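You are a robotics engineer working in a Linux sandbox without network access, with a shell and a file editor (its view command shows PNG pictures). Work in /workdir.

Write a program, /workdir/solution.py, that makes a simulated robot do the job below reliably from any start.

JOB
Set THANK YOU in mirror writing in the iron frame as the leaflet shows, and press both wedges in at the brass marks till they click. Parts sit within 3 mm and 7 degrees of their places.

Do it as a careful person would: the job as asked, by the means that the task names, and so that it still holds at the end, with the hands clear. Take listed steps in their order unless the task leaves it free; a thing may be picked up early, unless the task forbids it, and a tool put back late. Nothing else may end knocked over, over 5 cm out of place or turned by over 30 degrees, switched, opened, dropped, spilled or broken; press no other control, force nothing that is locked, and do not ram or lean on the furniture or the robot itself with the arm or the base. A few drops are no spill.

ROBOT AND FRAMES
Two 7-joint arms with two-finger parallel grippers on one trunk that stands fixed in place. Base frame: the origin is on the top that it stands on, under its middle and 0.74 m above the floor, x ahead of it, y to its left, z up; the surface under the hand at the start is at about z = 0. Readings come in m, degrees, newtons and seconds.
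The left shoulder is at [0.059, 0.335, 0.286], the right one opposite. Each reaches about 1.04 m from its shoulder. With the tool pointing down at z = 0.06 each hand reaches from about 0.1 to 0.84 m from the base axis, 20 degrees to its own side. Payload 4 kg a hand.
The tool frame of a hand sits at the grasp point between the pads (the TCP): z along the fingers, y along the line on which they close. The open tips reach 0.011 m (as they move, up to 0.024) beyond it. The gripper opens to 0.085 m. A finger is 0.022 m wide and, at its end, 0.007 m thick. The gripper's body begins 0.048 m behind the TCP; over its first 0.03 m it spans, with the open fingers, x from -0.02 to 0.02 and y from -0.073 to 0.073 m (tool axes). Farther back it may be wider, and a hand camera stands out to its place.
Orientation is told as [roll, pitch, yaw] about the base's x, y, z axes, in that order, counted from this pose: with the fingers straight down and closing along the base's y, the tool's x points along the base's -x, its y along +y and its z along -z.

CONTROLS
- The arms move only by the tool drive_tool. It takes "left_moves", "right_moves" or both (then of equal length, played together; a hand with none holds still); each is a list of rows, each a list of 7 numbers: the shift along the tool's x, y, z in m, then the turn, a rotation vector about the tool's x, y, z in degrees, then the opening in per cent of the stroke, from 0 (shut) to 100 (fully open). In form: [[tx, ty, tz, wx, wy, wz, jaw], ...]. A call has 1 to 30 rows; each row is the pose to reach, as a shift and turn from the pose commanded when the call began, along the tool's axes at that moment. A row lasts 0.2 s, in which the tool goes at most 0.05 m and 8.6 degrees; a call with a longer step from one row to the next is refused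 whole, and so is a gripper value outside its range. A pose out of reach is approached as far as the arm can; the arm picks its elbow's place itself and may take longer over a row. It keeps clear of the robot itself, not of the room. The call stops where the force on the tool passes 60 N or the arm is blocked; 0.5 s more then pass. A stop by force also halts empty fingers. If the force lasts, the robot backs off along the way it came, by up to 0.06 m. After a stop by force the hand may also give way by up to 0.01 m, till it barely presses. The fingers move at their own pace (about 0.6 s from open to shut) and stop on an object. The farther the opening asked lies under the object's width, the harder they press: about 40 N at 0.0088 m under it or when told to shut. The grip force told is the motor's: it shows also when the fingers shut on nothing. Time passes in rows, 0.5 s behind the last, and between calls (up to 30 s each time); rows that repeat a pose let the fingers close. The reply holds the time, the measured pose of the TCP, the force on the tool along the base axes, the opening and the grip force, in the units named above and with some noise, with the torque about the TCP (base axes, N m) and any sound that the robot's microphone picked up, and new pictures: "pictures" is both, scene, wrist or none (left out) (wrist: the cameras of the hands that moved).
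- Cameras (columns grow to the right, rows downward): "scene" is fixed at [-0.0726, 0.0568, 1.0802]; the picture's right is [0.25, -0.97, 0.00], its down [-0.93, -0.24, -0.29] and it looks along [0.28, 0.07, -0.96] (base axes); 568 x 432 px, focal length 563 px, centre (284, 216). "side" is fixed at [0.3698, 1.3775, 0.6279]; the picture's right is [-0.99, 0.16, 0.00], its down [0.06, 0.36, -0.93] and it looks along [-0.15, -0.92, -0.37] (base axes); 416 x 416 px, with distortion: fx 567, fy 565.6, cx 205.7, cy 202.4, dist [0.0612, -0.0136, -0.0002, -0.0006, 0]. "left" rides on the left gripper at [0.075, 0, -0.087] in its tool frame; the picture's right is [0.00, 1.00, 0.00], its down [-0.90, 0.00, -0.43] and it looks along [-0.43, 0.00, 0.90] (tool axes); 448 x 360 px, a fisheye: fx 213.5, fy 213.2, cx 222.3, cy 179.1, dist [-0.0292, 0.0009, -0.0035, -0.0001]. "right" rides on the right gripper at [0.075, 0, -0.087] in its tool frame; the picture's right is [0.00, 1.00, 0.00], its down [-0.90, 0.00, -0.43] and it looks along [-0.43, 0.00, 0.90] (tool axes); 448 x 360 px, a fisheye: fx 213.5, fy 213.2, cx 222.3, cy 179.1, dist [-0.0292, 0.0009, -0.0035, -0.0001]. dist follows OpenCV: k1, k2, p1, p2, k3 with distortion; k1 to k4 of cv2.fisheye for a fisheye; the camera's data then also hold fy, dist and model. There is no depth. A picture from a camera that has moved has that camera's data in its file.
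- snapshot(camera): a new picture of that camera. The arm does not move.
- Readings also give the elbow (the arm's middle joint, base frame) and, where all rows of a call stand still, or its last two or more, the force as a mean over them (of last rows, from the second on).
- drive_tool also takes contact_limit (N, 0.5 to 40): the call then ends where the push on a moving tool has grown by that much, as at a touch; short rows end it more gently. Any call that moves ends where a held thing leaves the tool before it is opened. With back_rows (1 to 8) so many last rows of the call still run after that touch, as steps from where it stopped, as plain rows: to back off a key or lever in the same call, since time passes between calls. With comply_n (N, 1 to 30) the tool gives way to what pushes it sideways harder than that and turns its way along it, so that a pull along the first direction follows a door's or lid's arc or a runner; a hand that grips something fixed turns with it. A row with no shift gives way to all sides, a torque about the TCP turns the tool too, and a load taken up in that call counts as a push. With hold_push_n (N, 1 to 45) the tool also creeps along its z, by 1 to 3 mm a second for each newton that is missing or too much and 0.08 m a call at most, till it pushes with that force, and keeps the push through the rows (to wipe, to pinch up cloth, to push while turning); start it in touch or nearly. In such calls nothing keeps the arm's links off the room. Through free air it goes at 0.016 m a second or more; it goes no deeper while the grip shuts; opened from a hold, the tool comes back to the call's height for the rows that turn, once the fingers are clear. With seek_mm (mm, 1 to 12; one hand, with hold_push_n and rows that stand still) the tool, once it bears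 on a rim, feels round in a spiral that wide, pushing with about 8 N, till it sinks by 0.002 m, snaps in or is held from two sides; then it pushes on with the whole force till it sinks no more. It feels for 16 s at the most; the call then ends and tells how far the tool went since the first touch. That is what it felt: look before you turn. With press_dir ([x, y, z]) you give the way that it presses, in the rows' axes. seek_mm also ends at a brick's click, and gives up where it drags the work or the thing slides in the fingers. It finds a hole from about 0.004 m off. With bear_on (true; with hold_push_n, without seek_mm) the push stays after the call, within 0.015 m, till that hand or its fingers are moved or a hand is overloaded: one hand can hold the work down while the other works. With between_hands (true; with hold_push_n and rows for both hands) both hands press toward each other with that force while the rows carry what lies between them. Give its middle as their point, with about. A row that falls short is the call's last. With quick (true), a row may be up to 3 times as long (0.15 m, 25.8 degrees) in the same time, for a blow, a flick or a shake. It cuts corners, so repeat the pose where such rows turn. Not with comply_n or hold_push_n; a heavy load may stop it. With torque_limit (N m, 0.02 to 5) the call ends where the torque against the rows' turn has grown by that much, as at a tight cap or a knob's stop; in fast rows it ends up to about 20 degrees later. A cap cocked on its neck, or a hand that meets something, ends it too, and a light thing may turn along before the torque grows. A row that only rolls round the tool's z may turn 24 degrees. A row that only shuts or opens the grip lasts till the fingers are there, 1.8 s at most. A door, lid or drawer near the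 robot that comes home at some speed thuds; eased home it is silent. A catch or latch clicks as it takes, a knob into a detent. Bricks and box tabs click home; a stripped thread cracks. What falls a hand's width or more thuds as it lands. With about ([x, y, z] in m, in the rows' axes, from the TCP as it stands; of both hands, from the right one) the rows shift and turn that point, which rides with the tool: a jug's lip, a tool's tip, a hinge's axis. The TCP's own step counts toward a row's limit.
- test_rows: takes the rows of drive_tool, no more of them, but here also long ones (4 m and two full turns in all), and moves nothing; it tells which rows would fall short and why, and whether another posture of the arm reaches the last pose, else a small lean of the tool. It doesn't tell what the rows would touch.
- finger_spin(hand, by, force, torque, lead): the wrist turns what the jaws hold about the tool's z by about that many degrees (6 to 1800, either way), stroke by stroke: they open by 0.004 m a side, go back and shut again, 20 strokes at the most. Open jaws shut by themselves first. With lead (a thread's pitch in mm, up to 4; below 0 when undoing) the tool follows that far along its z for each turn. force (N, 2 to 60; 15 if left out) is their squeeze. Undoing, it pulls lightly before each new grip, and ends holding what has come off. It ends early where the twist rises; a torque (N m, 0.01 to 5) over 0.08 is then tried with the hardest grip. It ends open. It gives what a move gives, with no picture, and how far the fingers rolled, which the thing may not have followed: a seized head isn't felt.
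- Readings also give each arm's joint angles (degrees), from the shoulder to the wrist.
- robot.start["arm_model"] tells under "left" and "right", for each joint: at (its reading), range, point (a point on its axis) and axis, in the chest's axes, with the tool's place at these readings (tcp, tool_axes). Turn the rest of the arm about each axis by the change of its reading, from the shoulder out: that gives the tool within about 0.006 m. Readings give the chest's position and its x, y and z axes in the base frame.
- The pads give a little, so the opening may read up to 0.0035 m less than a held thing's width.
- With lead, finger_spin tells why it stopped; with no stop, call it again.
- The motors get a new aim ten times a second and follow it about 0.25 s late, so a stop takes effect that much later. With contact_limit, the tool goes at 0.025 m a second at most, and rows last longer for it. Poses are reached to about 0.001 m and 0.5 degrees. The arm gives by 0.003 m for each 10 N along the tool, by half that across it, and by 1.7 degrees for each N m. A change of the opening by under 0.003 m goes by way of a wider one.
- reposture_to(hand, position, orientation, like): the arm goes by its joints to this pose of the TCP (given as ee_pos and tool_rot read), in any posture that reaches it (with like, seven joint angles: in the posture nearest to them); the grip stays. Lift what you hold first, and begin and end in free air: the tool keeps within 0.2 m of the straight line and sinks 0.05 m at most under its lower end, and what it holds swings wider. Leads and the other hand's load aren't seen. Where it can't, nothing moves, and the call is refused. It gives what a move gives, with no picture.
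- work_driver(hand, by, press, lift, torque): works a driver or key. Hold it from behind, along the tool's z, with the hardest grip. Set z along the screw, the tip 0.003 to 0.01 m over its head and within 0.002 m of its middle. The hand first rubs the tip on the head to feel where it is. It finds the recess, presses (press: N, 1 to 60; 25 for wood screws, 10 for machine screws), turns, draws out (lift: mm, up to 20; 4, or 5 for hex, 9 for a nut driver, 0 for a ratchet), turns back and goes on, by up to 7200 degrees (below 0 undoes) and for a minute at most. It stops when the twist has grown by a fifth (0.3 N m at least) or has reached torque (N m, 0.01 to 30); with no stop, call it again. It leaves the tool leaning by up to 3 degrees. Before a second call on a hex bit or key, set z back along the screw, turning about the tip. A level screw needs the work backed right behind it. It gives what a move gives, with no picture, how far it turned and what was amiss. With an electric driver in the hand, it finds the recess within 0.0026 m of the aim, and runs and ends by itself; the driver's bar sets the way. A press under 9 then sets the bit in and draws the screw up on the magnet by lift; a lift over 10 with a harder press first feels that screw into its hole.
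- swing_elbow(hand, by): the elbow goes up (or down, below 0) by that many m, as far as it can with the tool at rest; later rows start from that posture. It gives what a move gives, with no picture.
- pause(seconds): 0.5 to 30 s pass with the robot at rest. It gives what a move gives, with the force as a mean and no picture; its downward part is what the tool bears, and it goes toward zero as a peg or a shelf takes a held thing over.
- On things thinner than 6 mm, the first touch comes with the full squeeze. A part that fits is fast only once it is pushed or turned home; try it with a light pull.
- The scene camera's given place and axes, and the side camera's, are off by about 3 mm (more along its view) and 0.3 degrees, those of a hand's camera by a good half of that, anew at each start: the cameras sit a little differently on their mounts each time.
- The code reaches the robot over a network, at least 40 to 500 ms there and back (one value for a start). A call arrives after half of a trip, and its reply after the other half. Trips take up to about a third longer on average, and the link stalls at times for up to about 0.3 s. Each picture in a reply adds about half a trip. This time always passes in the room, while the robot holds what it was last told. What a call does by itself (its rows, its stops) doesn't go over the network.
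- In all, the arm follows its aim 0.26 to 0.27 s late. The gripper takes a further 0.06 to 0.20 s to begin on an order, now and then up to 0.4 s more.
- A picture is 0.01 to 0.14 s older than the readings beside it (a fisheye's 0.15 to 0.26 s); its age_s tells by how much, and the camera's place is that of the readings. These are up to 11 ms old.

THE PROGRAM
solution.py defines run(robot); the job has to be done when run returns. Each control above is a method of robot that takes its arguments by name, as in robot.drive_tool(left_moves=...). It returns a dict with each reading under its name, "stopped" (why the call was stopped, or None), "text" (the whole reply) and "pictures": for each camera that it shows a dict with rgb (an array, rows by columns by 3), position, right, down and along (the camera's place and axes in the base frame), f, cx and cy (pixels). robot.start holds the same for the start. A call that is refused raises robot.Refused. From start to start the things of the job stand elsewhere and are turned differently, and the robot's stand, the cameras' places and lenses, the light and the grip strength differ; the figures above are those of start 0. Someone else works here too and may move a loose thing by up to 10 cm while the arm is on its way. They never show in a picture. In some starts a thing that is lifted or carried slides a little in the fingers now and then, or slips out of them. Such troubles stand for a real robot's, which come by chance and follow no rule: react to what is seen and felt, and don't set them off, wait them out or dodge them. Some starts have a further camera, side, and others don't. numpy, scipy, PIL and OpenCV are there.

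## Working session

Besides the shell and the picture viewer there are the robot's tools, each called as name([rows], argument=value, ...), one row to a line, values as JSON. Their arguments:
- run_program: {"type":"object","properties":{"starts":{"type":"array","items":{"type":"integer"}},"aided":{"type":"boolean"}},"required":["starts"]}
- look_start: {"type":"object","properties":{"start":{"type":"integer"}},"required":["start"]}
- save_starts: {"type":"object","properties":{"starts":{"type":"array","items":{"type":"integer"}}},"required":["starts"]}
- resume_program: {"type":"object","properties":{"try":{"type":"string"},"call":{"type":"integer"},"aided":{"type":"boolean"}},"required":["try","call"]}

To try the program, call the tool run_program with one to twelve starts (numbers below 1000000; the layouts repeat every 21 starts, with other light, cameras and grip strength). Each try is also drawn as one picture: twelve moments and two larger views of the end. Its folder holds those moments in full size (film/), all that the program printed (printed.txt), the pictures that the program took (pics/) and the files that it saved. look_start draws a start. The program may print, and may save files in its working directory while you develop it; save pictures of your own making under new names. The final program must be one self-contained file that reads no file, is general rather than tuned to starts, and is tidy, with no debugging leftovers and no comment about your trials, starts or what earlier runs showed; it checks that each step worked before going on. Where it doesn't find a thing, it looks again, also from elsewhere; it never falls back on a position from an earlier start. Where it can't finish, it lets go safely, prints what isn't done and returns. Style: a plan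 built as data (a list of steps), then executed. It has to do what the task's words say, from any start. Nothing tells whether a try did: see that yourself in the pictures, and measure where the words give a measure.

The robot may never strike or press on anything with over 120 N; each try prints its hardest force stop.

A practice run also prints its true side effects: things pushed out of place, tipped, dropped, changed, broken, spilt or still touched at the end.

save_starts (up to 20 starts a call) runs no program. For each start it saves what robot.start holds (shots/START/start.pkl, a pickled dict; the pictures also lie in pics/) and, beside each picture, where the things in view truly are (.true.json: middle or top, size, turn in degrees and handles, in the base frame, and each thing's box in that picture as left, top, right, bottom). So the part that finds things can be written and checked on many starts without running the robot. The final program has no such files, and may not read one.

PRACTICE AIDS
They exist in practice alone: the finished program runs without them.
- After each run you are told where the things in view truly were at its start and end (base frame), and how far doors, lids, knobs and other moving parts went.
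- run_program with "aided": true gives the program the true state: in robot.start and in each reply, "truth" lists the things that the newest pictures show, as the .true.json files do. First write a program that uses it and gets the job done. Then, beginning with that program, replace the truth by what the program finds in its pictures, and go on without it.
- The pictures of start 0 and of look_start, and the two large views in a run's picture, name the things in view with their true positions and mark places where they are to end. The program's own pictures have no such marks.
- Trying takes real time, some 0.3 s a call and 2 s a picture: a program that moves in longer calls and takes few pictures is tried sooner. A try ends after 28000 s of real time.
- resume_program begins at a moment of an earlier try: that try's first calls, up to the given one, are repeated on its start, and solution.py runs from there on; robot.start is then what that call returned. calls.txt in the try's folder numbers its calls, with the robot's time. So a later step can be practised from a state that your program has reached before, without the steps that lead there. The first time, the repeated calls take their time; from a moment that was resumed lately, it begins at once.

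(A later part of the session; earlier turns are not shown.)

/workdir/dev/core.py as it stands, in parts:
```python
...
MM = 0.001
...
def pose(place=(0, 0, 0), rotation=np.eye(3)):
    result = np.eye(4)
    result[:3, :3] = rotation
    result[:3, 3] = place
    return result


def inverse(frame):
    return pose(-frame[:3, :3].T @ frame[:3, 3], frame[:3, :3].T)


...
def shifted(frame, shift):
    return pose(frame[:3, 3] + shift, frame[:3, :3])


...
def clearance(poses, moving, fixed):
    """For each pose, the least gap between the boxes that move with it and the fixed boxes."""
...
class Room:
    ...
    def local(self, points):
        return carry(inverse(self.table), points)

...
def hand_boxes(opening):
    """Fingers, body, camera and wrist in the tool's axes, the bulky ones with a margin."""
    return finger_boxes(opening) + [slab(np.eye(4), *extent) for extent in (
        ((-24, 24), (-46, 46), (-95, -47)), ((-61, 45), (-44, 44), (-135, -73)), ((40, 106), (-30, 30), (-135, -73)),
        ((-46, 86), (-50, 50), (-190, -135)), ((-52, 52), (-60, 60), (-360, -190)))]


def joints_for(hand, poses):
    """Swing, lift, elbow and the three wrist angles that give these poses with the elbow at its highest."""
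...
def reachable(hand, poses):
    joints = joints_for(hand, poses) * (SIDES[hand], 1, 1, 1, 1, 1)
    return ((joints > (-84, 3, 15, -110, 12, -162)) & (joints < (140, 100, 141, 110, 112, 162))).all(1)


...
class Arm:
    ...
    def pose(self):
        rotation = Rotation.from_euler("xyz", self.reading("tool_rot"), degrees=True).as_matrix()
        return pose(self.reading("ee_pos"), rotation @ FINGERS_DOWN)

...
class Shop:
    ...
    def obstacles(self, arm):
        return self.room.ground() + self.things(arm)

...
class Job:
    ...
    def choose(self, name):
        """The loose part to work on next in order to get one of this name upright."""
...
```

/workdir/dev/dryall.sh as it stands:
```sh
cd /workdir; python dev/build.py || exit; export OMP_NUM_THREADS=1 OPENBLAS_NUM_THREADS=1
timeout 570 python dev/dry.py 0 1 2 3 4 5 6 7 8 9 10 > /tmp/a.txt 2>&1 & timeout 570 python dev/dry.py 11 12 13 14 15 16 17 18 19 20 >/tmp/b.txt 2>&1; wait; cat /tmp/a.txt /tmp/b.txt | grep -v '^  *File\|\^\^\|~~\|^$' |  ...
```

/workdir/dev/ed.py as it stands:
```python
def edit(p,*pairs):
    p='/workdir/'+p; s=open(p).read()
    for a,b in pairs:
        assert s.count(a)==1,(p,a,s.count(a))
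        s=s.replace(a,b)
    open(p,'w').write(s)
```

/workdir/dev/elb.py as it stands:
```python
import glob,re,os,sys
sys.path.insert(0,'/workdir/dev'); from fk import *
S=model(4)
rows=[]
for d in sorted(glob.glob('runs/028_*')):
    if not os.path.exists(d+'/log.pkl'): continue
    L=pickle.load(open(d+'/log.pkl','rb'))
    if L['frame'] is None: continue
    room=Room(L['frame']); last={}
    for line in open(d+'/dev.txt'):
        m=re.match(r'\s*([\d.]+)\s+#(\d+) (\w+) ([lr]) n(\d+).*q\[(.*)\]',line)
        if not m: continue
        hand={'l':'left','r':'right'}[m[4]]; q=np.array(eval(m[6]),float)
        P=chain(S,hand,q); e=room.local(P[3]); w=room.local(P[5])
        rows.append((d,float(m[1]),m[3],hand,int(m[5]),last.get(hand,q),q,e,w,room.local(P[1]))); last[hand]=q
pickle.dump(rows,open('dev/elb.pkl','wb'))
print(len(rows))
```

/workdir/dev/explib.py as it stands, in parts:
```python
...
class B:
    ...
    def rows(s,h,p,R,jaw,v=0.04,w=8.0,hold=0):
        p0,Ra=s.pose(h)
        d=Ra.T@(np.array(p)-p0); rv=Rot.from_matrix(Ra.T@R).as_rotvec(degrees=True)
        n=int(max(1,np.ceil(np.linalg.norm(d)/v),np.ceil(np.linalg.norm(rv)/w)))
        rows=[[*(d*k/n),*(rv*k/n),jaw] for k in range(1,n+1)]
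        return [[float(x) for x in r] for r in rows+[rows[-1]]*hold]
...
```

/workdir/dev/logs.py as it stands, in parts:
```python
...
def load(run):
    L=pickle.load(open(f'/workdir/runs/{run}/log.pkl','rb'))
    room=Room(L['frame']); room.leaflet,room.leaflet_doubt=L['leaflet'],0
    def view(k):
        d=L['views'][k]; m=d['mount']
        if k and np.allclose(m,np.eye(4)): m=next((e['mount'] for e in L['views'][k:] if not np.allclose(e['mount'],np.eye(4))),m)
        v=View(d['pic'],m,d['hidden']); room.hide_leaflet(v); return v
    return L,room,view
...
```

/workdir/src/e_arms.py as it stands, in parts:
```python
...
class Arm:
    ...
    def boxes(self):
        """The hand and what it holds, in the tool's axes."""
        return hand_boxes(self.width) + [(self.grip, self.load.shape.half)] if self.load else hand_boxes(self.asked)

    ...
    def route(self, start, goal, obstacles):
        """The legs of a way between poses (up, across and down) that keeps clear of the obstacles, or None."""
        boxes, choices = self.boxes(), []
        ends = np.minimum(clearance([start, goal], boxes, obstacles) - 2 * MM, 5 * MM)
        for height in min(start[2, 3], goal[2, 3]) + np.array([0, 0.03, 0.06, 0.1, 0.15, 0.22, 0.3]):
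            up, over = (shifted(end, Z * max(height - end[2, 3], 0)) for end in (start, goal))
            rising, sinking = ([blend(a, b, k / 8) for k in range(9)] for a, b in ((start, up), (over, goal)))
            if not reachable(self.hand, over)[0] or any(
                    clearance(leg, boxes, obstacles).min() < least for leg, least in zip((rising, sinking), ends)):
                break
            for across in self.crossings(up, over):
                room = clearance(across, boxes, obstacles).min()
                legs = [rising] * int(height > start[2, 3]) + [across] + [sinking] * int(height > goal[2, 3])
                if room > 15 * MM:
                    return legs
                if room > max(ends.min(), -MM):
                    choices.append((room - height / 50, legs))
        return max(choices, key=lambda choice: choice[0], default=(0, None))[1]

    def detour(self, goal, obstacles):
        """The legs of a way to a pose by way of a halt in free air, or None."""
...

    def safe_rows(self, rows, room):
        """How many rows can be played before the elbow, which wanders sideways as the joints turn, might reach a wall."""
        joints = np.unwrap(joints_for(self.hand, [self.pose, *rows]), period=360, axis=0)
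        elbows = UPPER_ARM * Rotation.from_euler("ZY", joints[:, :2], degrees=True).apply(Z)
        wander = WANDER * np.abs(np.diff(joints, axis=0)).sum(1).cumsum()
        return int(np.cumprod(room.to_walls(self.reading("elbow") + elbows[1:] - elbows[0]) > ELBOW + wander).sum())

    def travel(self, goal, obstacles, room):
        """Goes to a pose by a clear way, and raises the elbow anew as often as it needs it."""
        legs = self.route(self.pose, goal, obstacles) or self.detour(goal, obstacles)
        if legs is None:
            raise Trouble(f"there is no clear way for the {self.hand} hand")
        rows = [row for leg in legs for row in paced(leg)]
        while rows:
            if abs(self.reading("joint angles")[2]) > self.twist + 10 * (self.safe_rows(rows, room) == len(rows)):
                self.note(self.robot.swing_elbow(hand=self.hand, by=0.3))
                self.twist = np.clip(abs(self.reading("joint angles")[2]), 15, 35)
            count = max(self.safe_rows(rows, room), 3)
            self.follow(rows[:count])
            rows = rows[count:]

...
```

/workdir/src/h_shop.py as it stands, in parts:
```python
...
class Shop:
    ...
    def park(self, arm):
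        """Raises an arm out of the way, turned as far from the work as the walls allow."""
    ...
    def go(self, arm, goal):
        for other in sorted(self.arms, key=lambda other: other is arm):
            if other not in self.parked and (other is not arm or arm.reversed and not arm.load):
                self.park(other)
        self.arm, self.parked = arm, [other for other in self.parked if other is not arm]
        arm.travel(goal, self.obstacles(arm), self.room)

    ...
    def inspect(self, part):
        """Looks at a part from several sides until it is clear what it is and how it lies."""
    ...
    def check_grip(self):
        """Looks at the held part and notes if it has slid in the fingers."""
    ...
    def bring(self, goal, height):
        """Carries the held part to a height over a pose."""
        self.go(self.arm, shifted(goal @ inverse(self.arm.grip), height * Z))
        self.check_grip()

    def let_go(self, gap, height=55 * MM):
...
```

```bash
cd /workdir && sed -i "s#runs/02\[0-4\]_\*#runs/028_*#" dev/elb.py && python dev/elb.py && python - <<'EOF'
import pickle,numpy as np
R=pickle.load(open('/workdir/dev/elb.pkl','rb'))
gap=np.array([min(.316-r[7][1],.552-r[7][0]) for r in R])
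print(np.histogram(gap,[-1,0.005,.02,.04,.06,.08,.1,.15,.2,1])[0], sum(r[2]=='swing' for r in R))
n=0
for k in np.argsort(gap)[:60]:
    r=R[k]
    if r[4]>2 and np.abs(r[5]-r[6]).max()>10 and n<8: n+=1; print(r[0][5:],r[1],r[3][0],r[4],r[5].astype(int).tolist(),r[6].astype(int).tolist(),round(gap[k],3))
EOF
```

```text
3591
[   0    0    0    0    1   24   56  186 3324] 153
028_start67 48.4 l 21 [73, 35, -16, 89, 17, 55, -66] [27, 52, -68, 103, 29, 58, 68] 0.078
028_start66 989.2 l 7 [41, 51, -20, 80, 52, 53, 79] [29, 58, -31, 60, 28, 68, 84] 0.085
028_start69 749.9 r 17 [12, 43, -8, 112, -44, 55, -31] [-3, 53, -37, 105, -14, 52, 57] 0.089
028_start72 42.4 l 19 [77, 36, -11, 87, 14, 57, -78] [27, 45, -62, 108, 23, 50, 46] 0.089
028_start70 346.2 l 10 [44, 63, -15, 43, -2, 85, -83] [32, 76, -28, 34, -16, 87, -70] 0.09
028_start72 387.0 l 23 [56, 48, -1, 72, 1, 60, -12] [30, 57, -38, 64, 33, 69, 130] 0.091
028_start65 97.9 l 19 [77, 36, -10, 86, 13, 57, -77] [27, 44, -61, 107, 22, 50, 47] 0.091
028_start70 65.3 l 19 [78, 35, -9, 88, 12, 56, -77] [28, 43, -60, 108, 21, 49, 48] 0.097
```

```bash
cd /workdir && ls runs/028_start65/state_4*; cat > dev/t_route.py <<'EOF'
import sys,pickle,time,glob; sys.path.insert(0,'/workdir/dev'); from core import *
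job=pickle.load(open(sorted(glob.glob('runs/028_start65/state_4_*'))[-1],'rb')); s=job.shop; arm=s.arm
print(arm.hand,arm.asked,arm.width,s.room.local(arm.pose[:3,3]),joints_for(arm.hand,arm.pose).round(),reachable(arm.hand,arm.pose))
ob=s.obstacles(arm)
for asked in (arm.width,STROKE):
  bx=hand_boxes(asked)
  for h in (0,.03,.06,.1,.15):
    P=shifted(arm.pose,h*Z); c=[(round(clearance(P,[b],[o])[0]*1e3,1),i,j) for i,b in enumerate(bx) for j,o in enumerate(ob)]
    print(asked,h,sorted(c)[:4],reachable(arm.hand,P))
print([(j,s.room.local(o[0][:3,3]).round(3).tolist(),o[1].round(3).tolist()) for j,o in enumerate(ob) if j in (15,16,17,18,19,20)])
EOF
python dev/t_route.py | sed 's/np.float64//g'
```

```text
runs/028_start65/state_4_149.pkl
runs/028_start65/state_4_177.pkl
runs/028_start65/state_4_178.pkl
runs/028_start65/state_4_179.pkl
runs/028_start65/state_4_180.pkl
runs/028_start65/state_4_181.pkl
runs/028_start65/state_4_182.pkl
runs/028_start65/state_4_183.pkl
left 0.085 0.0365 [-0.13498707 -0.06419655  0.0952    ] [[-84.  43.  91.  22.  65.  38.]] [False]
0.0365 0 [((-1.9), 10, 56), ((30.0), 0, 0), ((30.0), 0, 1), ((30.0), 0, 2)] [False]
0.0365 0.03 [((-2.0), 10, 56), ((30.0), 0, 0), ((30.0), 0, 1), ((30.0), 0, 2)] [False]
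0.0365 0.06 [((-2.1), 10, 56), ((30.0), 0, 0), ((30.0), 0, 1), ((30.0), 0, 2)] [False]
0.0365 0.1 [((-2.3), 10, 56), ((30.0), 0, 0), ((30.0), 0, 1), ((30.0), 0, 2)] [False]
0.0365 0.15 [((-2.4), 10, 56), ((30.0), 0, 0), ((30.0), 0, 1), ((30.0), 0, 2)] [False]
0.085 0 [((-1.9), 10, 56), ((30.0), 0, 0), ((30.0), 0, 1), ((30.0), 0, 2)] [False]
0.085 0.03 [((-2.0), 10, 56), ((30.0), 0, 0), ((30.0), 0, 1), ((30.0), 0, 2)] [False]
0.085 0.06 [((-2.1), 10, 56), ((30.0), 0, 0), ((30.0), 0, 1), ((30.0), 0, 2)] [False]
0.085 0.1 [((-2.3), 10, 56), ((30.0), 0, 0), ((30.0), 0, 1), ((30.0), 0, 2)] [False]
0.085 0.15 [((-2.4), 10, 56), ((30.0), 0, 0), ((30.0), 0, 1), ((30.0), 0, 2)] [False]
[(15, [-0.309, -0.117, 0.088], [0.045, 0.035, 0.022]), (16, [-0.384, -0.191, 0.45], [0.09, 0.035, 0.45]), (17, [-0.341, -0.148, 0.055], [0.055, 0.023, 0.055]), (18, [-0.341, -0.148, 0.055], [0.055, 0.023, 0.055]), (19, [-0.341, -0.148, 0.055], [0.055, 0.023, 0.055]), (20, [-0.341, -0.148, 0.055], [0.055, 0.023, 0.055])]
```

```bash
cd /workdir && for r in runs/02[48]_*; do grep -H -B40 "  grip \[" $r/dev.txt 2>/dev/null | awk '/> take/{tk=$4 " " $9 " " $10} /> put_down/{pd=1} /> take/{pd=0} /  grip \[/{ if ($0 !~ /grip \[-?0.0, -?0.0, -?0.0\] \[-?0.0, -?0.0, -?0.0\]/) print $0, tk, (pd?"put":"SET")}' | sed 's#runs/##; s#/dev.txt.##' ; done | cut -c1-120; grep -h "  grip \[" runs/02[48]_*/dev.txt | wc -l
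```

```text
024_start1009 493.1   grip [0.7, -0.0, -4.7] [0.0, -19.6, -0.0] take yaw165.6 t90 put
024_start10111465.6   grip [-1.3, 0.0, 1.4] [0.0, 3.2, 0.0] <wedge t90 m0.04 put
024_start1014 251.5   grip [-1.3, 0.0, 0.4] [0.0, 8.0, 0.0] take yaw2.2 t90 put
024_start1015 216.7   grip [-0.9, 0.0, -0.4] [-0.0, 4.2, 0.0] take yaw0.0 t90 put
024_start22 481.2   grip [2.4, 0.0, -3.3] [-0.0, -10.1, 0.0] take yaw165.0 t90 put
024_start22 955.6   grip [-3.1, 0.0, 4.1] [0.0, 2.4, -0.0] take yaw45.4 t90 put
024_start31 286.4   grip [-2.2, 0.0, 2.1] [0.0, 3.5, 0.0] take yaw-29.9 t0 SET
024_start311269.0   grip [-2.5, 0.0, 3.8] [-0.0, 2.4, 0.0] <wedge t90 m0.04 put
024_start33 166.9   grip [1.3, 0.0, 3.0] [0.0, 24.5, 0.0] take yaw1.4 t0 put
024_start33 629.7   grip [1.4, 0.0, -2.4] [-0.0, 4.5, -0.0] take yaw0.0 t90 put
024_start33 743.2   grip [-0.5, 0.0, -0.2] [-0.0, 3.1, 0.0] take yaw-92.3 t0 SET
024_start33 787.0   grip [-0.9, 0.0, -1.6] [-0.0, -3.1, 0.0] take yaw0.0 t90 put
024_start38 654.1   grip [-1.3, 0.0, 1.0] [0.0, 3.3, 0.0] take yaw-60.9 t0 put
024_start38 896.3   grip [-1.4, 0.0, 0.9] [-0.0, 3.4, 0.0] take yaw134.6 t90 put
024_start46 301.9   grip [-0.1, 0.0, -0.2] [-0.0, 4.3, 0.0] take yaw0.0 t90 put
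028_start63 376.9   grip [1.2, -0.0, -3.6] [-0.0, -1.8, 0.0] take yaw0.0 t90 put
028_start65 295.7   grip [-0.6, 0.0, 1.7] [0.0, 10.7, -0.0] take yaw0.0 t90 put
028_start661074.4   grip [-2.1, 0.0, 3.1] [0.0, 2.0, -0.0] <wedge t90 m0.09 put
028_start69 288.5   grip [-2.4, 0.0, 0.9] [0.0, 11.0, 0.0] take yaw2.0 t90 put
028_start69 695.4   grip [-0.8, 0.0, -1.5] [-0.0, 13.3, -0.0] take yaw0.0 t90 put
028_start691178.4   grip [-0.2, 0.0, -0.7] [-0.0, 3.1, 0.0] <wedge t90 m0.07 put
028_start70 245.1   grip [-2.2, 0.0, 1.0] [0.0, 5.6, -0.0] take yaw0.0 t90 put
028_start70 665.4   grip [-3.3, 0.0, 2.7] [-0.0, -0.8, -0.0] take yaw-174.4 t0 put
028_start71 249.6   grip [0.9, 0.0, -0.9] [0.0, 4.0, 0.0] take yaw0.0 t90 put
028_start71 748.8   grip [1.2, 0.0, 5.3] [0.0, -2.7, -0.0] take yaw-166.0 t90 put
028_start711087.0   grip [-1.7, -0.0, 4.0] [0.0, 5.4, 0.0] <wedge t90 m0.03 put
437
```

```bash
cd /workdir && python - <<'EOF'
import sys,re; sys.path.insert(0,'dev'); from ed import edit
edit('src/e_arms.py',('''            if not reachable(self.hand, over)[0] or any(
                    clearance(leg, boxes, obstacles).min() < least for leg, least in zip((rising, sinking), ends)):
''','''            if (reachable(self.hand, [up, over]) < reachable(self.hand, [start, goal])).any() or any(
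                    clearance(leg, boxes, obstacles).min() < least for leg, least in zip((rising, sinking), ends)):
'''),('''    def safe_rows(self''','''    def trimmed(self, obstacle):
        """An obstacle with its margin cut back, if the hand already stands within it."""
        (frame, half), gap = obstacle, clearance(self.pose, self.boxes(), [obstacle])[0]
        return (frame, half + gap - 2 * MM) if gap < 0 else obstacle

    def safe_rows(self'''),('''        legs = self.route(self.pose, goal, obstacles) or self.detour(goal, obstacles)
        if legs is None:''','''        obstacles = [self.trimmed(obstacle) for obstacle in obstacles]
        legs = reachable(self.hand, goal)[0] and (self.route(self.pose, goal, obstacles) or self.detour(goal, obstacles))
        if not legs:'''))
edit('src/h_shop.py',('''        self.go(self.arm, shifted(goal @ inverse(self.arm.grip), height * Z))
        self.check_grip()
''','''        arm, grip = self.arm, self.arm.grip
        self.go(arm, shifted(goal @ inverse(grip), height * Z))
        self.check_grip()
        if arm.grip is not grip:
            self.go(arm, shifted(goal @ inverse(arm.grip), height * Z))
'''))
EOF
python dev/build.py; cat >> dev/t_route.py <<'EOF'
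class Stop(Exception): pass
def fol(rows): print('rows',len(rows),s.room.local(rows[-1][:3,3]).round(3),round(1e3*clearance(rows,arm.boxes(),ob).min(),1)); raise Stop
arm.follow=fol; arm.twist=99
for f in (lambda: s.inspect(job.choose('T')),lambda: s.park(arm)):
    try: f()
    except Stop: pass
EOF
python dev/t_route.py | tail -2
```

```text
2200 lines
rows 7 [-0.148 -0.031  0.099] 7.1
rows 11 [-0.161  0.144  0.361] 10.3
```

```bash
cd /workdir; timeout 575 bash dev/dryall.sh 2>&1 | awk '{print $1,$2,$NF}' | tr '\n' ';'
```

```text
2200 lines lines;0 OK [];1 OK [];2 OK [];3 OK [];4 OK [];5 OK [];6 OK [];7 OK [];8 OK [];9 OK [];10 OK [];11 OK [];12 OK [];13 OK [];14 OK [];15 OK [];16 OK [];17 OK [];18 OK [];19 OK [];20 OK [];
```

run_program(starts=[73,74,75,76,77,78,79,80,81,82,83], aided=true)

```text
start 73: the program ran to its end; ended at 1085 s after 601 calls; force stops 0; side effects: none; picture: runs/029_start73/film.png
truly, at the start (base frame, m): letter t block middle [0.165, 0.088, 0.021], turned -158.0 degrees; letter h block middle [0.393, 0.011, 0.021], turned -177.0 degrees; letter a block middle [0.298, -0.345, 0.012], turned 164.0 degrees; letter n block middle [0.595, -0.334, 0.011], turned 100.0 degrees; letter k block middle [0.196, -0.172, 0.011], turned -122.0 degrees; spacing bar middle [0.276, -0.045, 0.016], turned -104.0 degrees; heart block middle [0.157, -0.197, 0.012], turned 11.0 degrees; letter y block middle [0.419, -0.417, 0.012], turned 6.0 degrees; letter o block middle [0.276, -0.188, 0.021], turned -170.0 degrees; letter u block middle [0.106, -0.263, 0.012], turned 129.0 degrees; heart block middle [0.524, -0.115, 0.021], turned 1.0 degrees; spacing bar middle [0.518, -0.237, 0.016], turned 129.0 degrees;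 brass wedge middle [0.492, -0.055, 0.005], turned -39.0 degrees; brass wedge middle [0.503, -0.171, 0.023], turned -14.0 degrees; type setting leaflet middle [0.554, 0.043, 0.133], turned -46.0 degrees; letter r block middle [0.473, -0.356, 0.021], turned -45.0 degrees
truly, at the end (base frame, m): letter t block middle [0.398, -0.146, 0.026], turned -45.0 degrees; letter h block middle [0.383, -0.131, 0.026], turned 135.0 degrees; letter a block middle [0.367, -0.115, 0.026], turned -45.0 degrees; letter n block middle [0.351, -0.099, 0.026], turned 135.0 degrees; letter k block middle [0.335, -0.084, 0.026], turned -45.0 degrees; spacing bar middle [0.353, -0.127, 0.021], turned 135.0 degrees; heart block middle [0.371, -0.172, 0.026], turned -45.0 degrees; letter y block middle [0.355, -0.156, 0.026], turned -45.0 degrees; letter o block middle [0.339, -0.14, 0.026], turned 135.0 degrees; letter u block middle [0.324, -0.125, 0.026], turned -45.0 degrees; heart block middle [0.309, -0.11, 0.026], turned -45.0 degrees; spacing bar middle [0.327, -0.155, 0.021], turned -45.0 degrees; brass wedge middle [0.339, -0.182, 0.028], turned 135.0 degrees; brass wedge middle [0.299, -0.142, 0.028], turned 135.0 degrees
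808 wedge at -28, -37 mm: the wedge looks different from near by
real 1019 views 102

start 74: the program ran to its end; ended at 1026 s after 580 calls; force stops 0; side effects: none; picture: runs/029_start74/film.png
truly, at the start (base frame, m): letter t block middle [0.198, 0.174, 0.021], turned 84.0 degrees; letter h block middle [0.43, 0.333, 0.021], turned 37.0 degrees; letter a block middle [0.439, -0.117, 0.021], turned -54.0 degrees; letter n block middle [0.337, -0.204, 0.011], turned -105.0 degrees; letter k block middle [0.288, 0.406, 0.018], turned -44.0 degrees; spacing bar middle [0.355, 0.25, 0.016], turned -33.0 degrees; heart block middle [0.374, 0.014, 0.021], turned -101.0 degrees; letter y block middle [0.177, 0.229, 0.016], turned -124.0 degrees; letter o block middle [0.442, 0.036, 0.021], turned -57.0 degrees; letter u block middle [0.225, 0.234, 0.021], turned -2.0 degrees; heart block middle [0.104, 0.178, 0.012], turned 21.0 degrees; spacing bar middle [0.138, 0.01, 0.007], turned 102.0 degrees; brass wedge middle [0.413, 0.139, 0.023], turned -90.0 degrees; brass wedge middle [0.407, -0.037, 0.023], turned -19.0 degrees; type setting leaflet middle [0.573, 0.109, 0.133], turned -90.0 degrees; letter r block middle [0.233, -0.136, 0.021], turned -90.0 degrees
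truly, at the end (base frame, m): letter t block middle [0.328, 0.064, 0.026], turned -90.0 degrees; letter h block middle [0.328, 0.086, 0.026], turned -90.0 degrees; letter a block middle [0.328, 0.109, 0.026], turned -90.0 degrees; letter n block middle [0.328, 0.131, 0.026], turned -90.0 degrees; letter k block middle [0.328, 0.153, 0.026], turned -90.0 degrees; spacing bar middle [0.309, 0.11, 0.021], turned 90.0 degrees; heart block middle [0.291, 0.154, 0.026], turned -90.0 degrees; letter y block middle [0.291, 0.089, 0.026], turned -90.0 degrees; letter o block middle [0.291, 0.111, 0.026], turned 90.0 degrees; letter u block middle [0.291, 0.132, 0.026], turned -90.0 degrees; heart block middle [0.291, 0.066, 0.026], turned -90.0 degrees; spacing bar middle [0.272, 0.109, 0.021], turned -90.0 degrees; brass wedge middle [0.261, 0.081, 0.028], turned 90.0 degrees; brass wedge middle [0.261, 0.137, 0.028], turned 90.0 degrees
328 N at -22, 30 mm: the fingers shut to 0 mm on the block
340 N at -22, 30 mm: the block is not as it was seen
real 973 views 94

start 75: the program ran to its end; ended at 1154 s after 597 calls; force stops 0; side effects: none; picture: runs/029_start75/film.png
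truly, at the start (base frame, m): letter t block middle [0.237, 0.008, 0.021], turned 74.0 degrees; letter h block middle [0.288, 0.047, 0.021], turned 79.0 degrees; letter a block middle [0.442, -0.196, 0.021], turned 133.0 degrees; letter n block middle [0.46, -0.124, 0.021], turned -134.0 degrees; letter k block middle [0.152, -0.262, 0.012], turned -44.0 degrees; spacing bar middle [0.234, 0.094, 0.016], turned -163.0 degrees; heart block middle [0.523, -0.201, 0.021], turned -58.0 degrees; letter y block middle [0.4, -0.324, 0.021], turned -142.0 degrees; letter o block middle [0.135, -0.105, 0.011], turned -57.0 degrees; letter u block middle [0.272, -0.291, 0.012], turned -133.0 degrees; heart block middle [0.203, -0.181, 0.011], turned -175.0 degrees; spacing bar middle [0.588, -0.323, 0.012], turned -120.0 degrees; brass wedge middle [0.337, -0.003, 0.023], turned 31.0 degrees; brass wedge middle [0.486, -0.081, 0.023], turned -78.0 degrees; type setting leaflet middle [0.554, 0.05, 0.133], turned -43.0 degrees; letter r block middle [0.473, -0.356, 0.021], turned -45.0 degrees
truly, at the end (base frame, m): letter t block middle [0.398, -0.146, 0.026], turned -45.0 degrees; letter h block middle [0.383, -0.131, 0.026], turned -45.0 degrees; letter a block middle [0.367, -0.115, 0.026], turned -45.0 degrees; letter n block middle [0.351, -0.099, 0.026], turned 135.0 degrees; letter k block middle [0.335, -0.084, 0.026], turned -45.0 degrees; spacing bar middle [0.353, -0.128, 0.021], turned -45.0 degrees; heart block middle [0.309, -0.11, 0.026], turned -45.0 degrees; letter y block middle [0.355, -0.156, 0.026], turned -45.0 degrees; letter o block middle [0.339, -0.14, 0.026], turned -45.0 degrees; letter u block middle [0.324, -0.125, 0.026], turned -45.0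 degrees; heart block middle [0.371, -0.172, 0.026], turned -45.0 degrees; spacing bar middle [0.328, -0.155, 0.021], turned -45.0 degrees; brass wedge middle [0.339, -0.182, 0.028], turned -45.0 degrees; brass wedge middle [0.299, -0.143, 0.028], turned 135.0 degrees
580 O at -1, -7 mm: the fingers shut to 0 mm on the block
590 O at -1, -7 mm: the block is not as it was seen
836 heart at 44, -7 mm: the block has slipped out of the fingers
real 1100 views 100

start 76: the program ran to its end; ended at 1064 s after 585 calls; force stops 0; side effects: none; picture: runs/029_start76/film.png
truly, at the start (base frame, m): letter t block middle [0.132, -0.167, 0.012], turned -135.0 degrees; letter h block middle [0.139, 0.094, 0.012], turned -115.0 degrees; letter a block middle [0.404, -0.234, 0.021], turned -28.0 degrees; letter n block middle [0.573, -0.412, 0.012], turned -51.0 degrees; letter k block middle [0.211, 0.052, 0.021], turned 87.0 degrees; spacing bar middle [0.25, -0.017, 0.016], turned -175.0 degrees; heart block middle [0.488, -0.247, 0.021], turned 5.0 degrees; letter y block middle [0.53, -0.382, 0.016], turned -134.0 degrees; letter o block middle [0.295, -0.256, 0.016], turned 176.0 degrees; letter u block middle [0.077, -0.129, 0.012], turned 1.0 degrees; heart block middle [0.222, -0.247, 0.012], turned -9.0 degrees; spacing bar middle [0.404, -0.378, 0.013], turned 52.0 degrees; brass wedge middle [0.385, 0.057, 0.017], turned 45.0 degrees; brass wedge middle [0.474, -0.091, 0.023], turned -104.0 degrees; type setting leaflet middle [0.54, 0.058, 0.133], turned -45.0 degrees; letter r block middle [0.473, -0.356, 0.021], turned -45.0 degrees
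truly, at the end (base frame, m): letter t block middle [0.398, -0.146, 0.026], turned -45.0 degrees; letter h block middle [0.383, -0.131, 0.026], turned 135.0 degrees; letter a block middle [0.367, -0.115, 0.026], turned -45.0 degrees; letter n block middle [0.351, -0.099, 0.026], turned -45.0 degrees; letter k block middle [0.335, -0.084, 0.026], turned -45.0 degrees; spacing bar middle [0.353, -0.128, 0.021], turned -45.0 degrees; heart block middle [0.371, -0.172, 0.026], turned -45.0 degrees; letter y block middle [0.355, -0.156, 0.026], turned -45.0 degrees; letter o block middle [0.339, -0.14, 0.026], turned -45.0 degrees; letter u block middle [0.324, -0.125, 0.026], turned -45.0 degrees; heart block middle [0.309, -0.11, 0.026], turned -45.0 degrees; spacing bar middle [0.328, -0.154, 0.021], turned 135.0 degrees; brass wedge middle [0.339, -0.182, 0.028], turned -45.0 degrees; brass wedge middle [0.299, -0.142, 0.028], turned 135.0 degrees
136 K at -44, 30 mm: the block has moved
real 1031 views 100

start 77: the program ran to its end; ended at 703 s after 437 calls; force stops 0; side effects: none; picture: runs/029_start77/film.png
truly, at the start (base frame, m): letter t block middle [0.328, 0.061, 0.021], turned -46.0 degrees; letter h block middle [0.265, -0.083, 0.021], turned -152.0 degrees; letter a block middle [0.495, -0.088, 0.021], turned -144.0 degrees; letter n block middle [0.6, -0.367, 0.012], turned 27.0 degrees; letter k block middle [0.252, 0.116, 0.021], turned -19.0 degrees; spacing bar middle [0.19, -0.309, 0.007], turned -155.0 degrees; heart block middle [0.322, -0.279, 0.012], turned 42.0 degrees; letter y block middle [0.461, -0.422, 0.016], turned 160.0 degrees; letter o block middle [0.267, 0.064, 0.021], turned -105.0 degrees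; letter u block middle [0.175, 0.086, 0.021], turned 106.0 degrees; heart block middle [0.563, -0.303, 0.021], turned 131.0 degrees; spacing bar middle [0.606, -0.244, 0.016], turned 156.0 degrees; brass wedge middle [0.31, -0.003, 0.023], turned 157.0 degrees; brass wedge middle [0.416, -0.064, 0.023], turned 7.0 degrees; letter r block middle [0.473, -0.356, 0.021], turned -45.0 degrees; type setting leaflet middle [0.555, 0.043, 0.133], turned -46.0 degrees
truly, at the end (base frame, m): letter t block middle [0.398, -0.146, 0.026], turned -45.0 degrees; letter h block middle [0.383, -0.131, 0.026], turned 135.0 degrees; letter a block middle [0.367, -0.115, 0.026], turned -45.0 degrees; letter n block middle [0.351, -0.099, 0.026], turned 135.0 degrees; letter k block middle [0.335, -0.084, 0.026], turned -45.0 degrees; spacing bar middle [0.353, -0.128, 0.021], turned 135.0 degrees; heart block middle [0.309, -0.11, 0.026], turned -45.0 degrees; letter y block middle [0.355, -0.156, 0.026], turned -45.0 degrees; letter o block middle [0.339, -0.14, 0.026], turned 135.0 degrees; letter u block middle [0.324, -0.125, 0.026], turned -45.0 degrees; heart block middle [0.371, -0.172, 0.026], turned -45.0 degrees; spacing bar middle [0.327, -0.155, 0.021], turned -45.0 degrees; brass wedge middle [0.339, -0.182, 0.028], turned -45.0 degrees; brass wedge middle [0.299, -0.143, 0.028], turned -45.0 degrees
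167 N at -22, 30 mm: the fingers shut to 0 mm on the block
175 N at -22, 30 mm: the block is not as it was seen
real 735 views 70

start 78: the program ran to its end; ended at 989 s after 580 calls; force stops 0; side effects: none; picture: runs/029_start78/film.png
truly, at the start (base frame, m): letter t block middle [0.233, -0.152, 0.021], turned 16.0 degrees; letter h block middle [0.245, -0.256, 0.012], turned 97.0 degrees; letter a block middle [0.196, -0.11, 0.021], turned 86.0 degrees; letter n block middle [0.638, -0.285, 0.011], turned -107.0 degrees; letter k block middle [0.14, -0.29, 0.012], turned -95.0 degrees; spacing bar middle [0.305, 0.076, 0.016], turned 130.0 degrees; heart block middle [0.55, -0.407, 0.012], turned 165.0 degrees; letter y block middle [0.441, -0.407, 0.013], turned 144.0 degrees; letter o block middle [0.36, -0.258, 0.021], turned 155.0 degrees; letter u block middle [0.058, 0.058, 0.012], turned 107.0 degrees; heart block middle [0.283, -0.369, 0.012], turned -62.0 degrees; spacing bar middle [0.526, -0.153, 0.016], turned -68.0 degrees; brass wedge middle [0.388, -0.054, 0.023], turned 76.0 degrees; brass wedge middle [0.438, -0.112, 0.023], turned 121.0 degrees; type setting leaflet middle [0.531, 0.045, 0.133], turned -45.0 degrees; iron type frame middle [0.346, -0.136, 0.017], turned -45.0 degrees
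truly, at the end (base frame, m): letter t block middle [0.398, -0.146, 0.026], turned -45.0 degrees; letter h block middle [0.383, -0.131, 0.026], turned 135.0 degrees; letter a block middle [0.367, -0.115, 0.026], turned -45.0 degrees; letter n block middle [0.351, -0.1, 0.026], turned -45.0 degrees; letter k block middle [0.335, -0.084, 0.026], turned -45.0 degrees; spacing bar middle [0.327, -0.155, 0.021], turned -45.0 degrees; heart block middle [0.371, -0.172, 0.026], turned -45.0 degrees; letter y block middle [0.355, -0.156, 0.026], turned -45.0 degrees; letter o block middle [0.339, -0.14, 0.026], turned 135.0 degrees; letter u block middle [0.324, -0.125, 0.026], turned -45.0 degrees; heart block middle [0.309, -0.11, 0.026], turned -45.0 degrees; spacing bar middle [0.354, -0.128, 0.021], turned 135.0 degrees; brass wedge middle [0.299, -0.143, 0.028], turned -45.0 degrees; brass wedge middle [0.339, -0.182, 0.028], turned -45.0 degrees
732 heart at 44, -7 mm: the block has slipped out of the fingers
real 963 views 92

start 79: the program ran to its end; ended at 911 s after 499 calls; force stops 0; side effects: none; picture: runs/029_start79/film.png
truly, at the start (base frame, m): letter t block middle [0.209, -0.08, 0.021], turned -92.0 degrees; letter h block middle [0.215, -0.255, 0.012], turned 68.0 degrees; letter a block middle [0.429, -0.203, 0.021], turned 59.0 degrees; letter n block middle [0.252, -0.203, 0.018], turned 166.0 degrees; letter k block middle [0.287, -0.305, 0.012], turned -127.0 degrees; spacing bar middle [0.113, -0.112, 0.007], turned -62.0 degrees; heart block middle [0.469, -0.172, 0.021], turned -74.0 degrees; letter y block middle [0.399, -0.003, 0.021], turned 110.0 degrees; letter o block middle [0.329, 0.04, 0.021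], turned 66.0 degrees; letter u block middle [0.283, 0.068, 0.021], turned -46.0 degrees; heart block middle [0.291, -0.371, 0.012], turned 166.0 degrees; spacing bar middle [0.632, -0.2, 0.007], turned 140.0 degrees; brass wedge middle [0.346, 0.001, 0.023], turned 175.0 degrees; brass wedge middle [0.436, -0.048, 0.023], turned 75.0 degrees; type setting leaflet middle [0.54, 0.058, 0.133], turned -45.0 degrees; iron type frame middle [0.346, -0.136, 0.017], turned -45.0 degrees
truly, at the end (base frame, m): letter t block middle [0.398, -0.146, 0.026], turned -45.0 degrees; letter h block middle [0.383, -0.131, 0.026], turned -45.0 degrees; letter a block middle [0.367, -0.115, 0.026], turned -45.0 degrees; letter n block middle [0.351, -0.099, 0.026], turned 135.0 degrees; letter k block middle [0.335, -0.084, 0.026], turned -45.0 degrees; spacing bar middle [0.353, -0.128, 0.021], turned -45.0 degrees; heart block middle [0.309, -0.11, 0.026], turned -45.0 degrees; letter y block middle [0.355, -0.156, 0.026], turned -45.0 degrees; letter o block middle [0.339, -0.14, 0.026], turned -45.0 degrees; letter u block middle [0.324, -0.125, 0.026], turned -45.0 degrees; heart block middle [0.371, -0.172, 0.026], turned -45.0 degrees; spacing bar middle [0.328, -0.154, 0.021], turned -45.0 degrees; brass wedge middle [0.339, -0.182, 0.028], turned -45.0 degrees; brass wedge middle [0.299, -0.142, 0.028], turned -45.0 degrees
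273 A at 0, 30 mm: the fingers shut to 0 mm on the block
288 A at 0, 30 mm: the block is not as it was seen
777 wedge at -28, -37 mm: the wedge looks different from near by
real 857 views 82

start 80: the program ran to its end; ended at 992 s after 560 calls; force stops 0; side effects: none; picture: runs/029_start80/film.png
truly, at the start (base frame, m): letter t block middle [0.253, -0.078, 0.021], turned -112.0 degrees; letter h block middle [0.209, 0.117, 0.021], turned 2.0 degrees; letter a block middle [0.293, -0.297, 0.012], turned -84.0 degrees; letter n block middle [0.362, -0.3, 0.021], turned -120.0 degrees; letter k block middle [0.261, 0.002, 0.021], turned 70.0 degrees; spacing bar middle [0.297, 0.069, 0.016], turned -61.0 degrees; heart block middle [0.315, -0.234, 0.021], turned -15.0 degrees; letter y block middle [0.361, 0.009, 0.021], turned -10.0 degrees; letter o block middle [0.149, 0.103, 0.015], turned 109.0 degrees; letter u block middle [0.181, -0.26, 0.012], turned -154.0 degrees; heart block middle [0.18, -0.189, 0.012], turned -105.0 degrees; spacing bar middle [0.593, -0.196, 0.016], turned 124.0 degrees; brass wedge middle [0.298, -0.036, 0.023], turned 137.0 degrees; brass wedge middle [0.471, -0.033, 0.005], turned -48.0 degrees; type setting leaflet middle [0.54, 0.058, 0.133], turned -45.0 degrees; letter r block middle [0.473, -0.356, 0.021], turned -45.0 degrees
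truly, at the end (base frame, m): letter t block middle [0.398, -0.146, 0.026], turned -45.0 degrees; letter h block middle [0.383, -0.131, 0.026], turned -45.0 degrees; letter a block middle [0.367, -0.115, 0.026], turned -45.0 degrees; letter n block middle [0.351, -0.099, 0.026], turned 135.0 degrees; letter k block middle [0.336, -0.084, 0.026], turned -45.0 degrees; spacing bar middle [0.353, -0.127, 0.021], turned -45.0 degrees; heart block middle [0.309, -0.11, 0.026], turned -45.0 degrees; letter y block middle [0.355, -0.156, 0.026], turned -45.0 degrees; letter o block middle [0.339, -0.14, 0.026], turned -45.0 degrees; letter u block middle [0.324, -0.125, 0.026], turned -45.0 degrees; heart block middle [0.371, -0.172, 0.026], turned -45.0 degrees; spacing bar middle [0.328, -0.154, 0.021], turned -45.0 degrees; brass wedge middle [0.299, -0.142, 0.028], turned -45.0 degrees; brass wedge middle [0.339, -0.182, 0.028], turned 135.0 degrees
524 O at -1, -7 mm: the block has slipped out of the fingers
734 wedge at -28, -37 mm: the wedge looks different from near by
real 954 views 95

start 81: the program ran to its end; ended at 1046 s after 579 calls; force stops 0; side effects: none; picture: runs/029_start81/film.png
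truly, at the start (base frame, m): letter t block middle [0.442, -0.032, 0.021], turned -134.0 degrees; letter h block middle [0.184, -0.153, 0.011], turned -99.0 degrees; letter a block middle [0.558, -0.403, 0.012], turned 164.0 degrees; letter n block middle [0.388, -0.264, 0.021], turned 123.0 degrees; letter k block middle [0.183, -0.204, 0.012], turned 105.0 degrees; spacing bar middle [0.133, 0.1, 0.012], turned 77.0 degrees; heart block middle [0.298, -0.314, 0.012], turned -125.0 degrees; letter y block middle [0.215, -0.268, 0.012], turned 19.0 degrees; letter o block middle [0.244, -0.225, 0.012], turned -132.0 degrees; letter u block middle [0.198, 0.006, 0.021], turned 64.0 degrees; heart block middle [0.362, 0.026, 0.021], turned -89.0 degrees; spacing bar middle [0.552, -0.192, 0.016], turned 101.0 degrees; brass wedge middle [0.397, 0.006, 0.023], turned -101.0 degrees; brass wedge middle [0.485, -0.106, 0.023], turned -22.0 degrees; type setting leaflet middle [0.552, 0.059, 0.133], turned -44.0 degrees; letter r block middle [0.473, -0.356, 0.021], turned -45.0 degrees
truly, at the end (base frame, m): letter t block middle [0.398, -0.146, 0.026], turned -45.0 degrees; letter h block middle [0.383, -0.131, 0.026], turned -45.0 degrees; letter a block middle [0.367, -0.115, 0.026], turned -45.0 degrees; letter n block middle [0.351, -0.099, 0.026], turned -45.0 degrees; letter k block middle [0.335, -0.084, 0.026], turned -45.0 degrees; spacing bar middle [0.327, -0.154, 0.021], turned 135.0 degrees; heart block middle [0.371, -0.171, 0.026], turned -45.0 degrees; letter y block middle [0.355, -0.156, 0.026], turned -45.0 degrees; letter o block middle [0.339, -0.14, 0.026], turned -45.0 degrees; letter u block middle [0.324, -0.125, 0.026], turned -45.0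 degrees; heart block middle [0.309, -0.109, 0.026], turned -45.0 degrees; spacing bar middle [0.353, -0.127, 0.021], turned -45.0 degrees; brass wedge middle [0.339, -0.182, 0.028], turned 135.0 degrees; brass wedge middle [0.299, -0.142, 0.028], turned 135.0 degrees
260 A at 0, 30 mm: the block has slipped out of the fingers
335 H at 23, 30 mm: the block has slipped out of the fingers
923 wedge at -28, -37 mm: the wedge looks different from near by
real 1020 views 98

start 82: the program ran to its end; ended at 1656 s after 755 calls; force stops 0; side effects: none; picture: runs/029_start82/film.png
truly, at the start (base frame, m): letter t block middle [0.359, 0.213, 0.021], turned -54.0 degrees; letter h block middle [0.427, 0.308, 0.021], turned -146.0 degrees; letter a block middle [0.101, 0.101, 0.012], turned -4.0 degrees; letter n block middle [0.109, 0.04, 0.012], turned 166.0 degrees; letter k block middle [0.409, 0.202, 0.021], turned 78.0 degrees; spacing bar middle [0.342, 0.41, 0.006], turned -176.0 degrees; heart block middle [0.434, -0.109, 0.021], turned -52.0 degrees; letter y block middle [0.417, -0.039, 0.021], turned -68.0 degrees; letter o block middle [0.369, 0.348, 0.021], turned 68.0 degrees; letter u block middle [0.178, 0.194, 0.016], turned 61.0 degrees; heart block middle [0.184, 0.122, 0.018], turned -136.0 degrees; spacing bar middle [0.253, -0.005, 0.016], turned -170.0 degrees; brass wedge middle [0.425, 0.251, 0.023], turned 29.0 degrees; brass wedge middle [0.44, 0.113, 0.023], turned -9.0 degrees; type setting leaflet middle [0.575, 0.111, 0.133], turned -87.0 degrees; iron type frame middle [0.298, 0.109, 0.017], turned -90.0 degrees
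truly, at the end (base frame, m): letter t block middle [0.328, 0.064, 0.026], turned -90.0 degrees; letter h block middle [0.328, 0.085, 0.026], turned 90.0 degrees; letter a block middle [0.328, 0.108, 0.026], turned -90.0 degrees; letter n block middle [0.328, 0.13, 0.026], turned 90.0 degrees; letter k block middle [0.328, 0.152, 0.026], turned -90.0 degrees; spacing bar middle [0.352, -0.027, 0.064], turned -103.0 degrees; heart block middle [0.291, 0.152, 0.026], turned -90.0 degrees; letter y block middle [0.291, 0.087, 0.026], turned -90.0 degrees; letter o block middle [0.29, 0.11, 0.026], turned -90.0 degrees; letter u block middle [0.291, 0.131, 0.026], turned -90.0 degrees; heart block middle [0.291, 0.065, 0.026], turned -90.0 degrees; spacing bar middle [0.31, 0.109, 0.021], turned -90.0 degrees; brass wedge middle [0.425, 0.25, 0.023], turned 29.0 degrees; brass wedge middle [0.44, 0.112, 0.023], turned -9.0 degrees
188 N at -22, 30 mm: the block looks different from near by
818 heart at 44, -7 mm: there is no clear way for the left hand
967 bar at 0, -26 mm: the bar looks different from near by
1027 bar at 0, -26 mm: the fingers shut to 0 mm on the bar
1092 bar at 0, -26 mm: the fingers shut to 0 mm on the bar
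1154 bar at 0, -26 mm: the fingers shut to 0 mm on the bar
1192 bar at 0, -26 mm: the fingers shut to 0 mm on the bar
1252 bar at 0, -26 mm: the fingers shut to 0 mm on the bar
1322 bar at 0, -26 mm: the fingers shut to 0 mm on the bar
1636 bar at 0, -26 mm: the bar has moved
1656 not done: bar at 0, -26 mm
1656 not done: wedge at -28, -37 mm
1656 not done: wedge at 28, -37 mm
real 1472 views 142

start 83: the program ran to its end; ended at 913 s after 517 calls; force stops 0; side effects: none; picture: runs/029_start83/film.png
truly, at the start (base frame, m): letter t block middle [0.081, -0.06, 0.012], turned 117.0 degrees; letter h block middle [0.178, -0.014, 0.021], turned 64.0 degrees; letter a block middle [0.175, -0.07, 0.021], turned -131.0 degrees; letter n block middle [0.378, -0.247, 0.021], turned 68.0 degrees; letter k block middle [0.224, -0.218, 0.012], turned 43.0 degrees; spacing bar middle [0.19, 0.122, 0.016], turned 102.0 degrees; heart block middle [0.197, -0.304, 0.012], turned -74.0 degrees; letter y block middle [0.35, -0.311, 0.016], turned 153.0 degrees; letter o block middle [0.475, -0.218, 0.021], turned 54.0 degrees; letter u block middle [0.317, 0.073, 0.021], turned 119.0 degrees; heart block middle [0.149, -0.235, 0.012], turned 114.0 degrees; spacing bar middle [0.588, -0.264, 0.016], turned 55.0 degrees; brass wedge middle [0.283, -0.021, 0.023], turned 123.0 degrees; brass wedge middle [0.448, -0.076, 0.023], turned -45.0 degrees; type setting leaflet middle [0.607, -0.01, 0.133], turned -42.0 degrees; letter r block middle [0.473, -0.356, 0.021], turned -45.0 degrees
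truly, at the end (base frame, m): letter t block middle [0.398, -0.146, 0.026], turned -45.0 degrees; letter h block middle [0.383, -0.131, 0.026], turned -45.0 degrees; letter a block middle [0.367, -0.115, 0.026], turned -45.0 degrees; letter n block middle [0.351, -0.099, 0.026], turned -45.0 degrees; letter k block middle [0.335, -0.084, 0.026], turned -45.0 degrees; spacing bar middle [0.327, -0.155, 0.021], turned -45.0 degrees; heart block middle [0.309, -0.11, 0.026], turned -45.0 degrees; letter y block middle [0.356, -0.156, 0.026], turned -45.0 degrees; letter o block middle [0.339, -0.14, 0.026], turned -45.0 degrees; letter u block middle [0.324, -0.125, 0.026], turned -45.0 degrees; heart block middle [0.372, -0.172, 0.026], turned -45.0 degrees; spacing bar middle [0.353, -0.128, 0.021], turned 135.0 degrees; brass wedge middle [0.299, -0.143, 0.028], turned -45.0 degrees; brass wedge middle [0.339, -0.182, 0.028], turned 135.0 degrees
real 906 views 87
```

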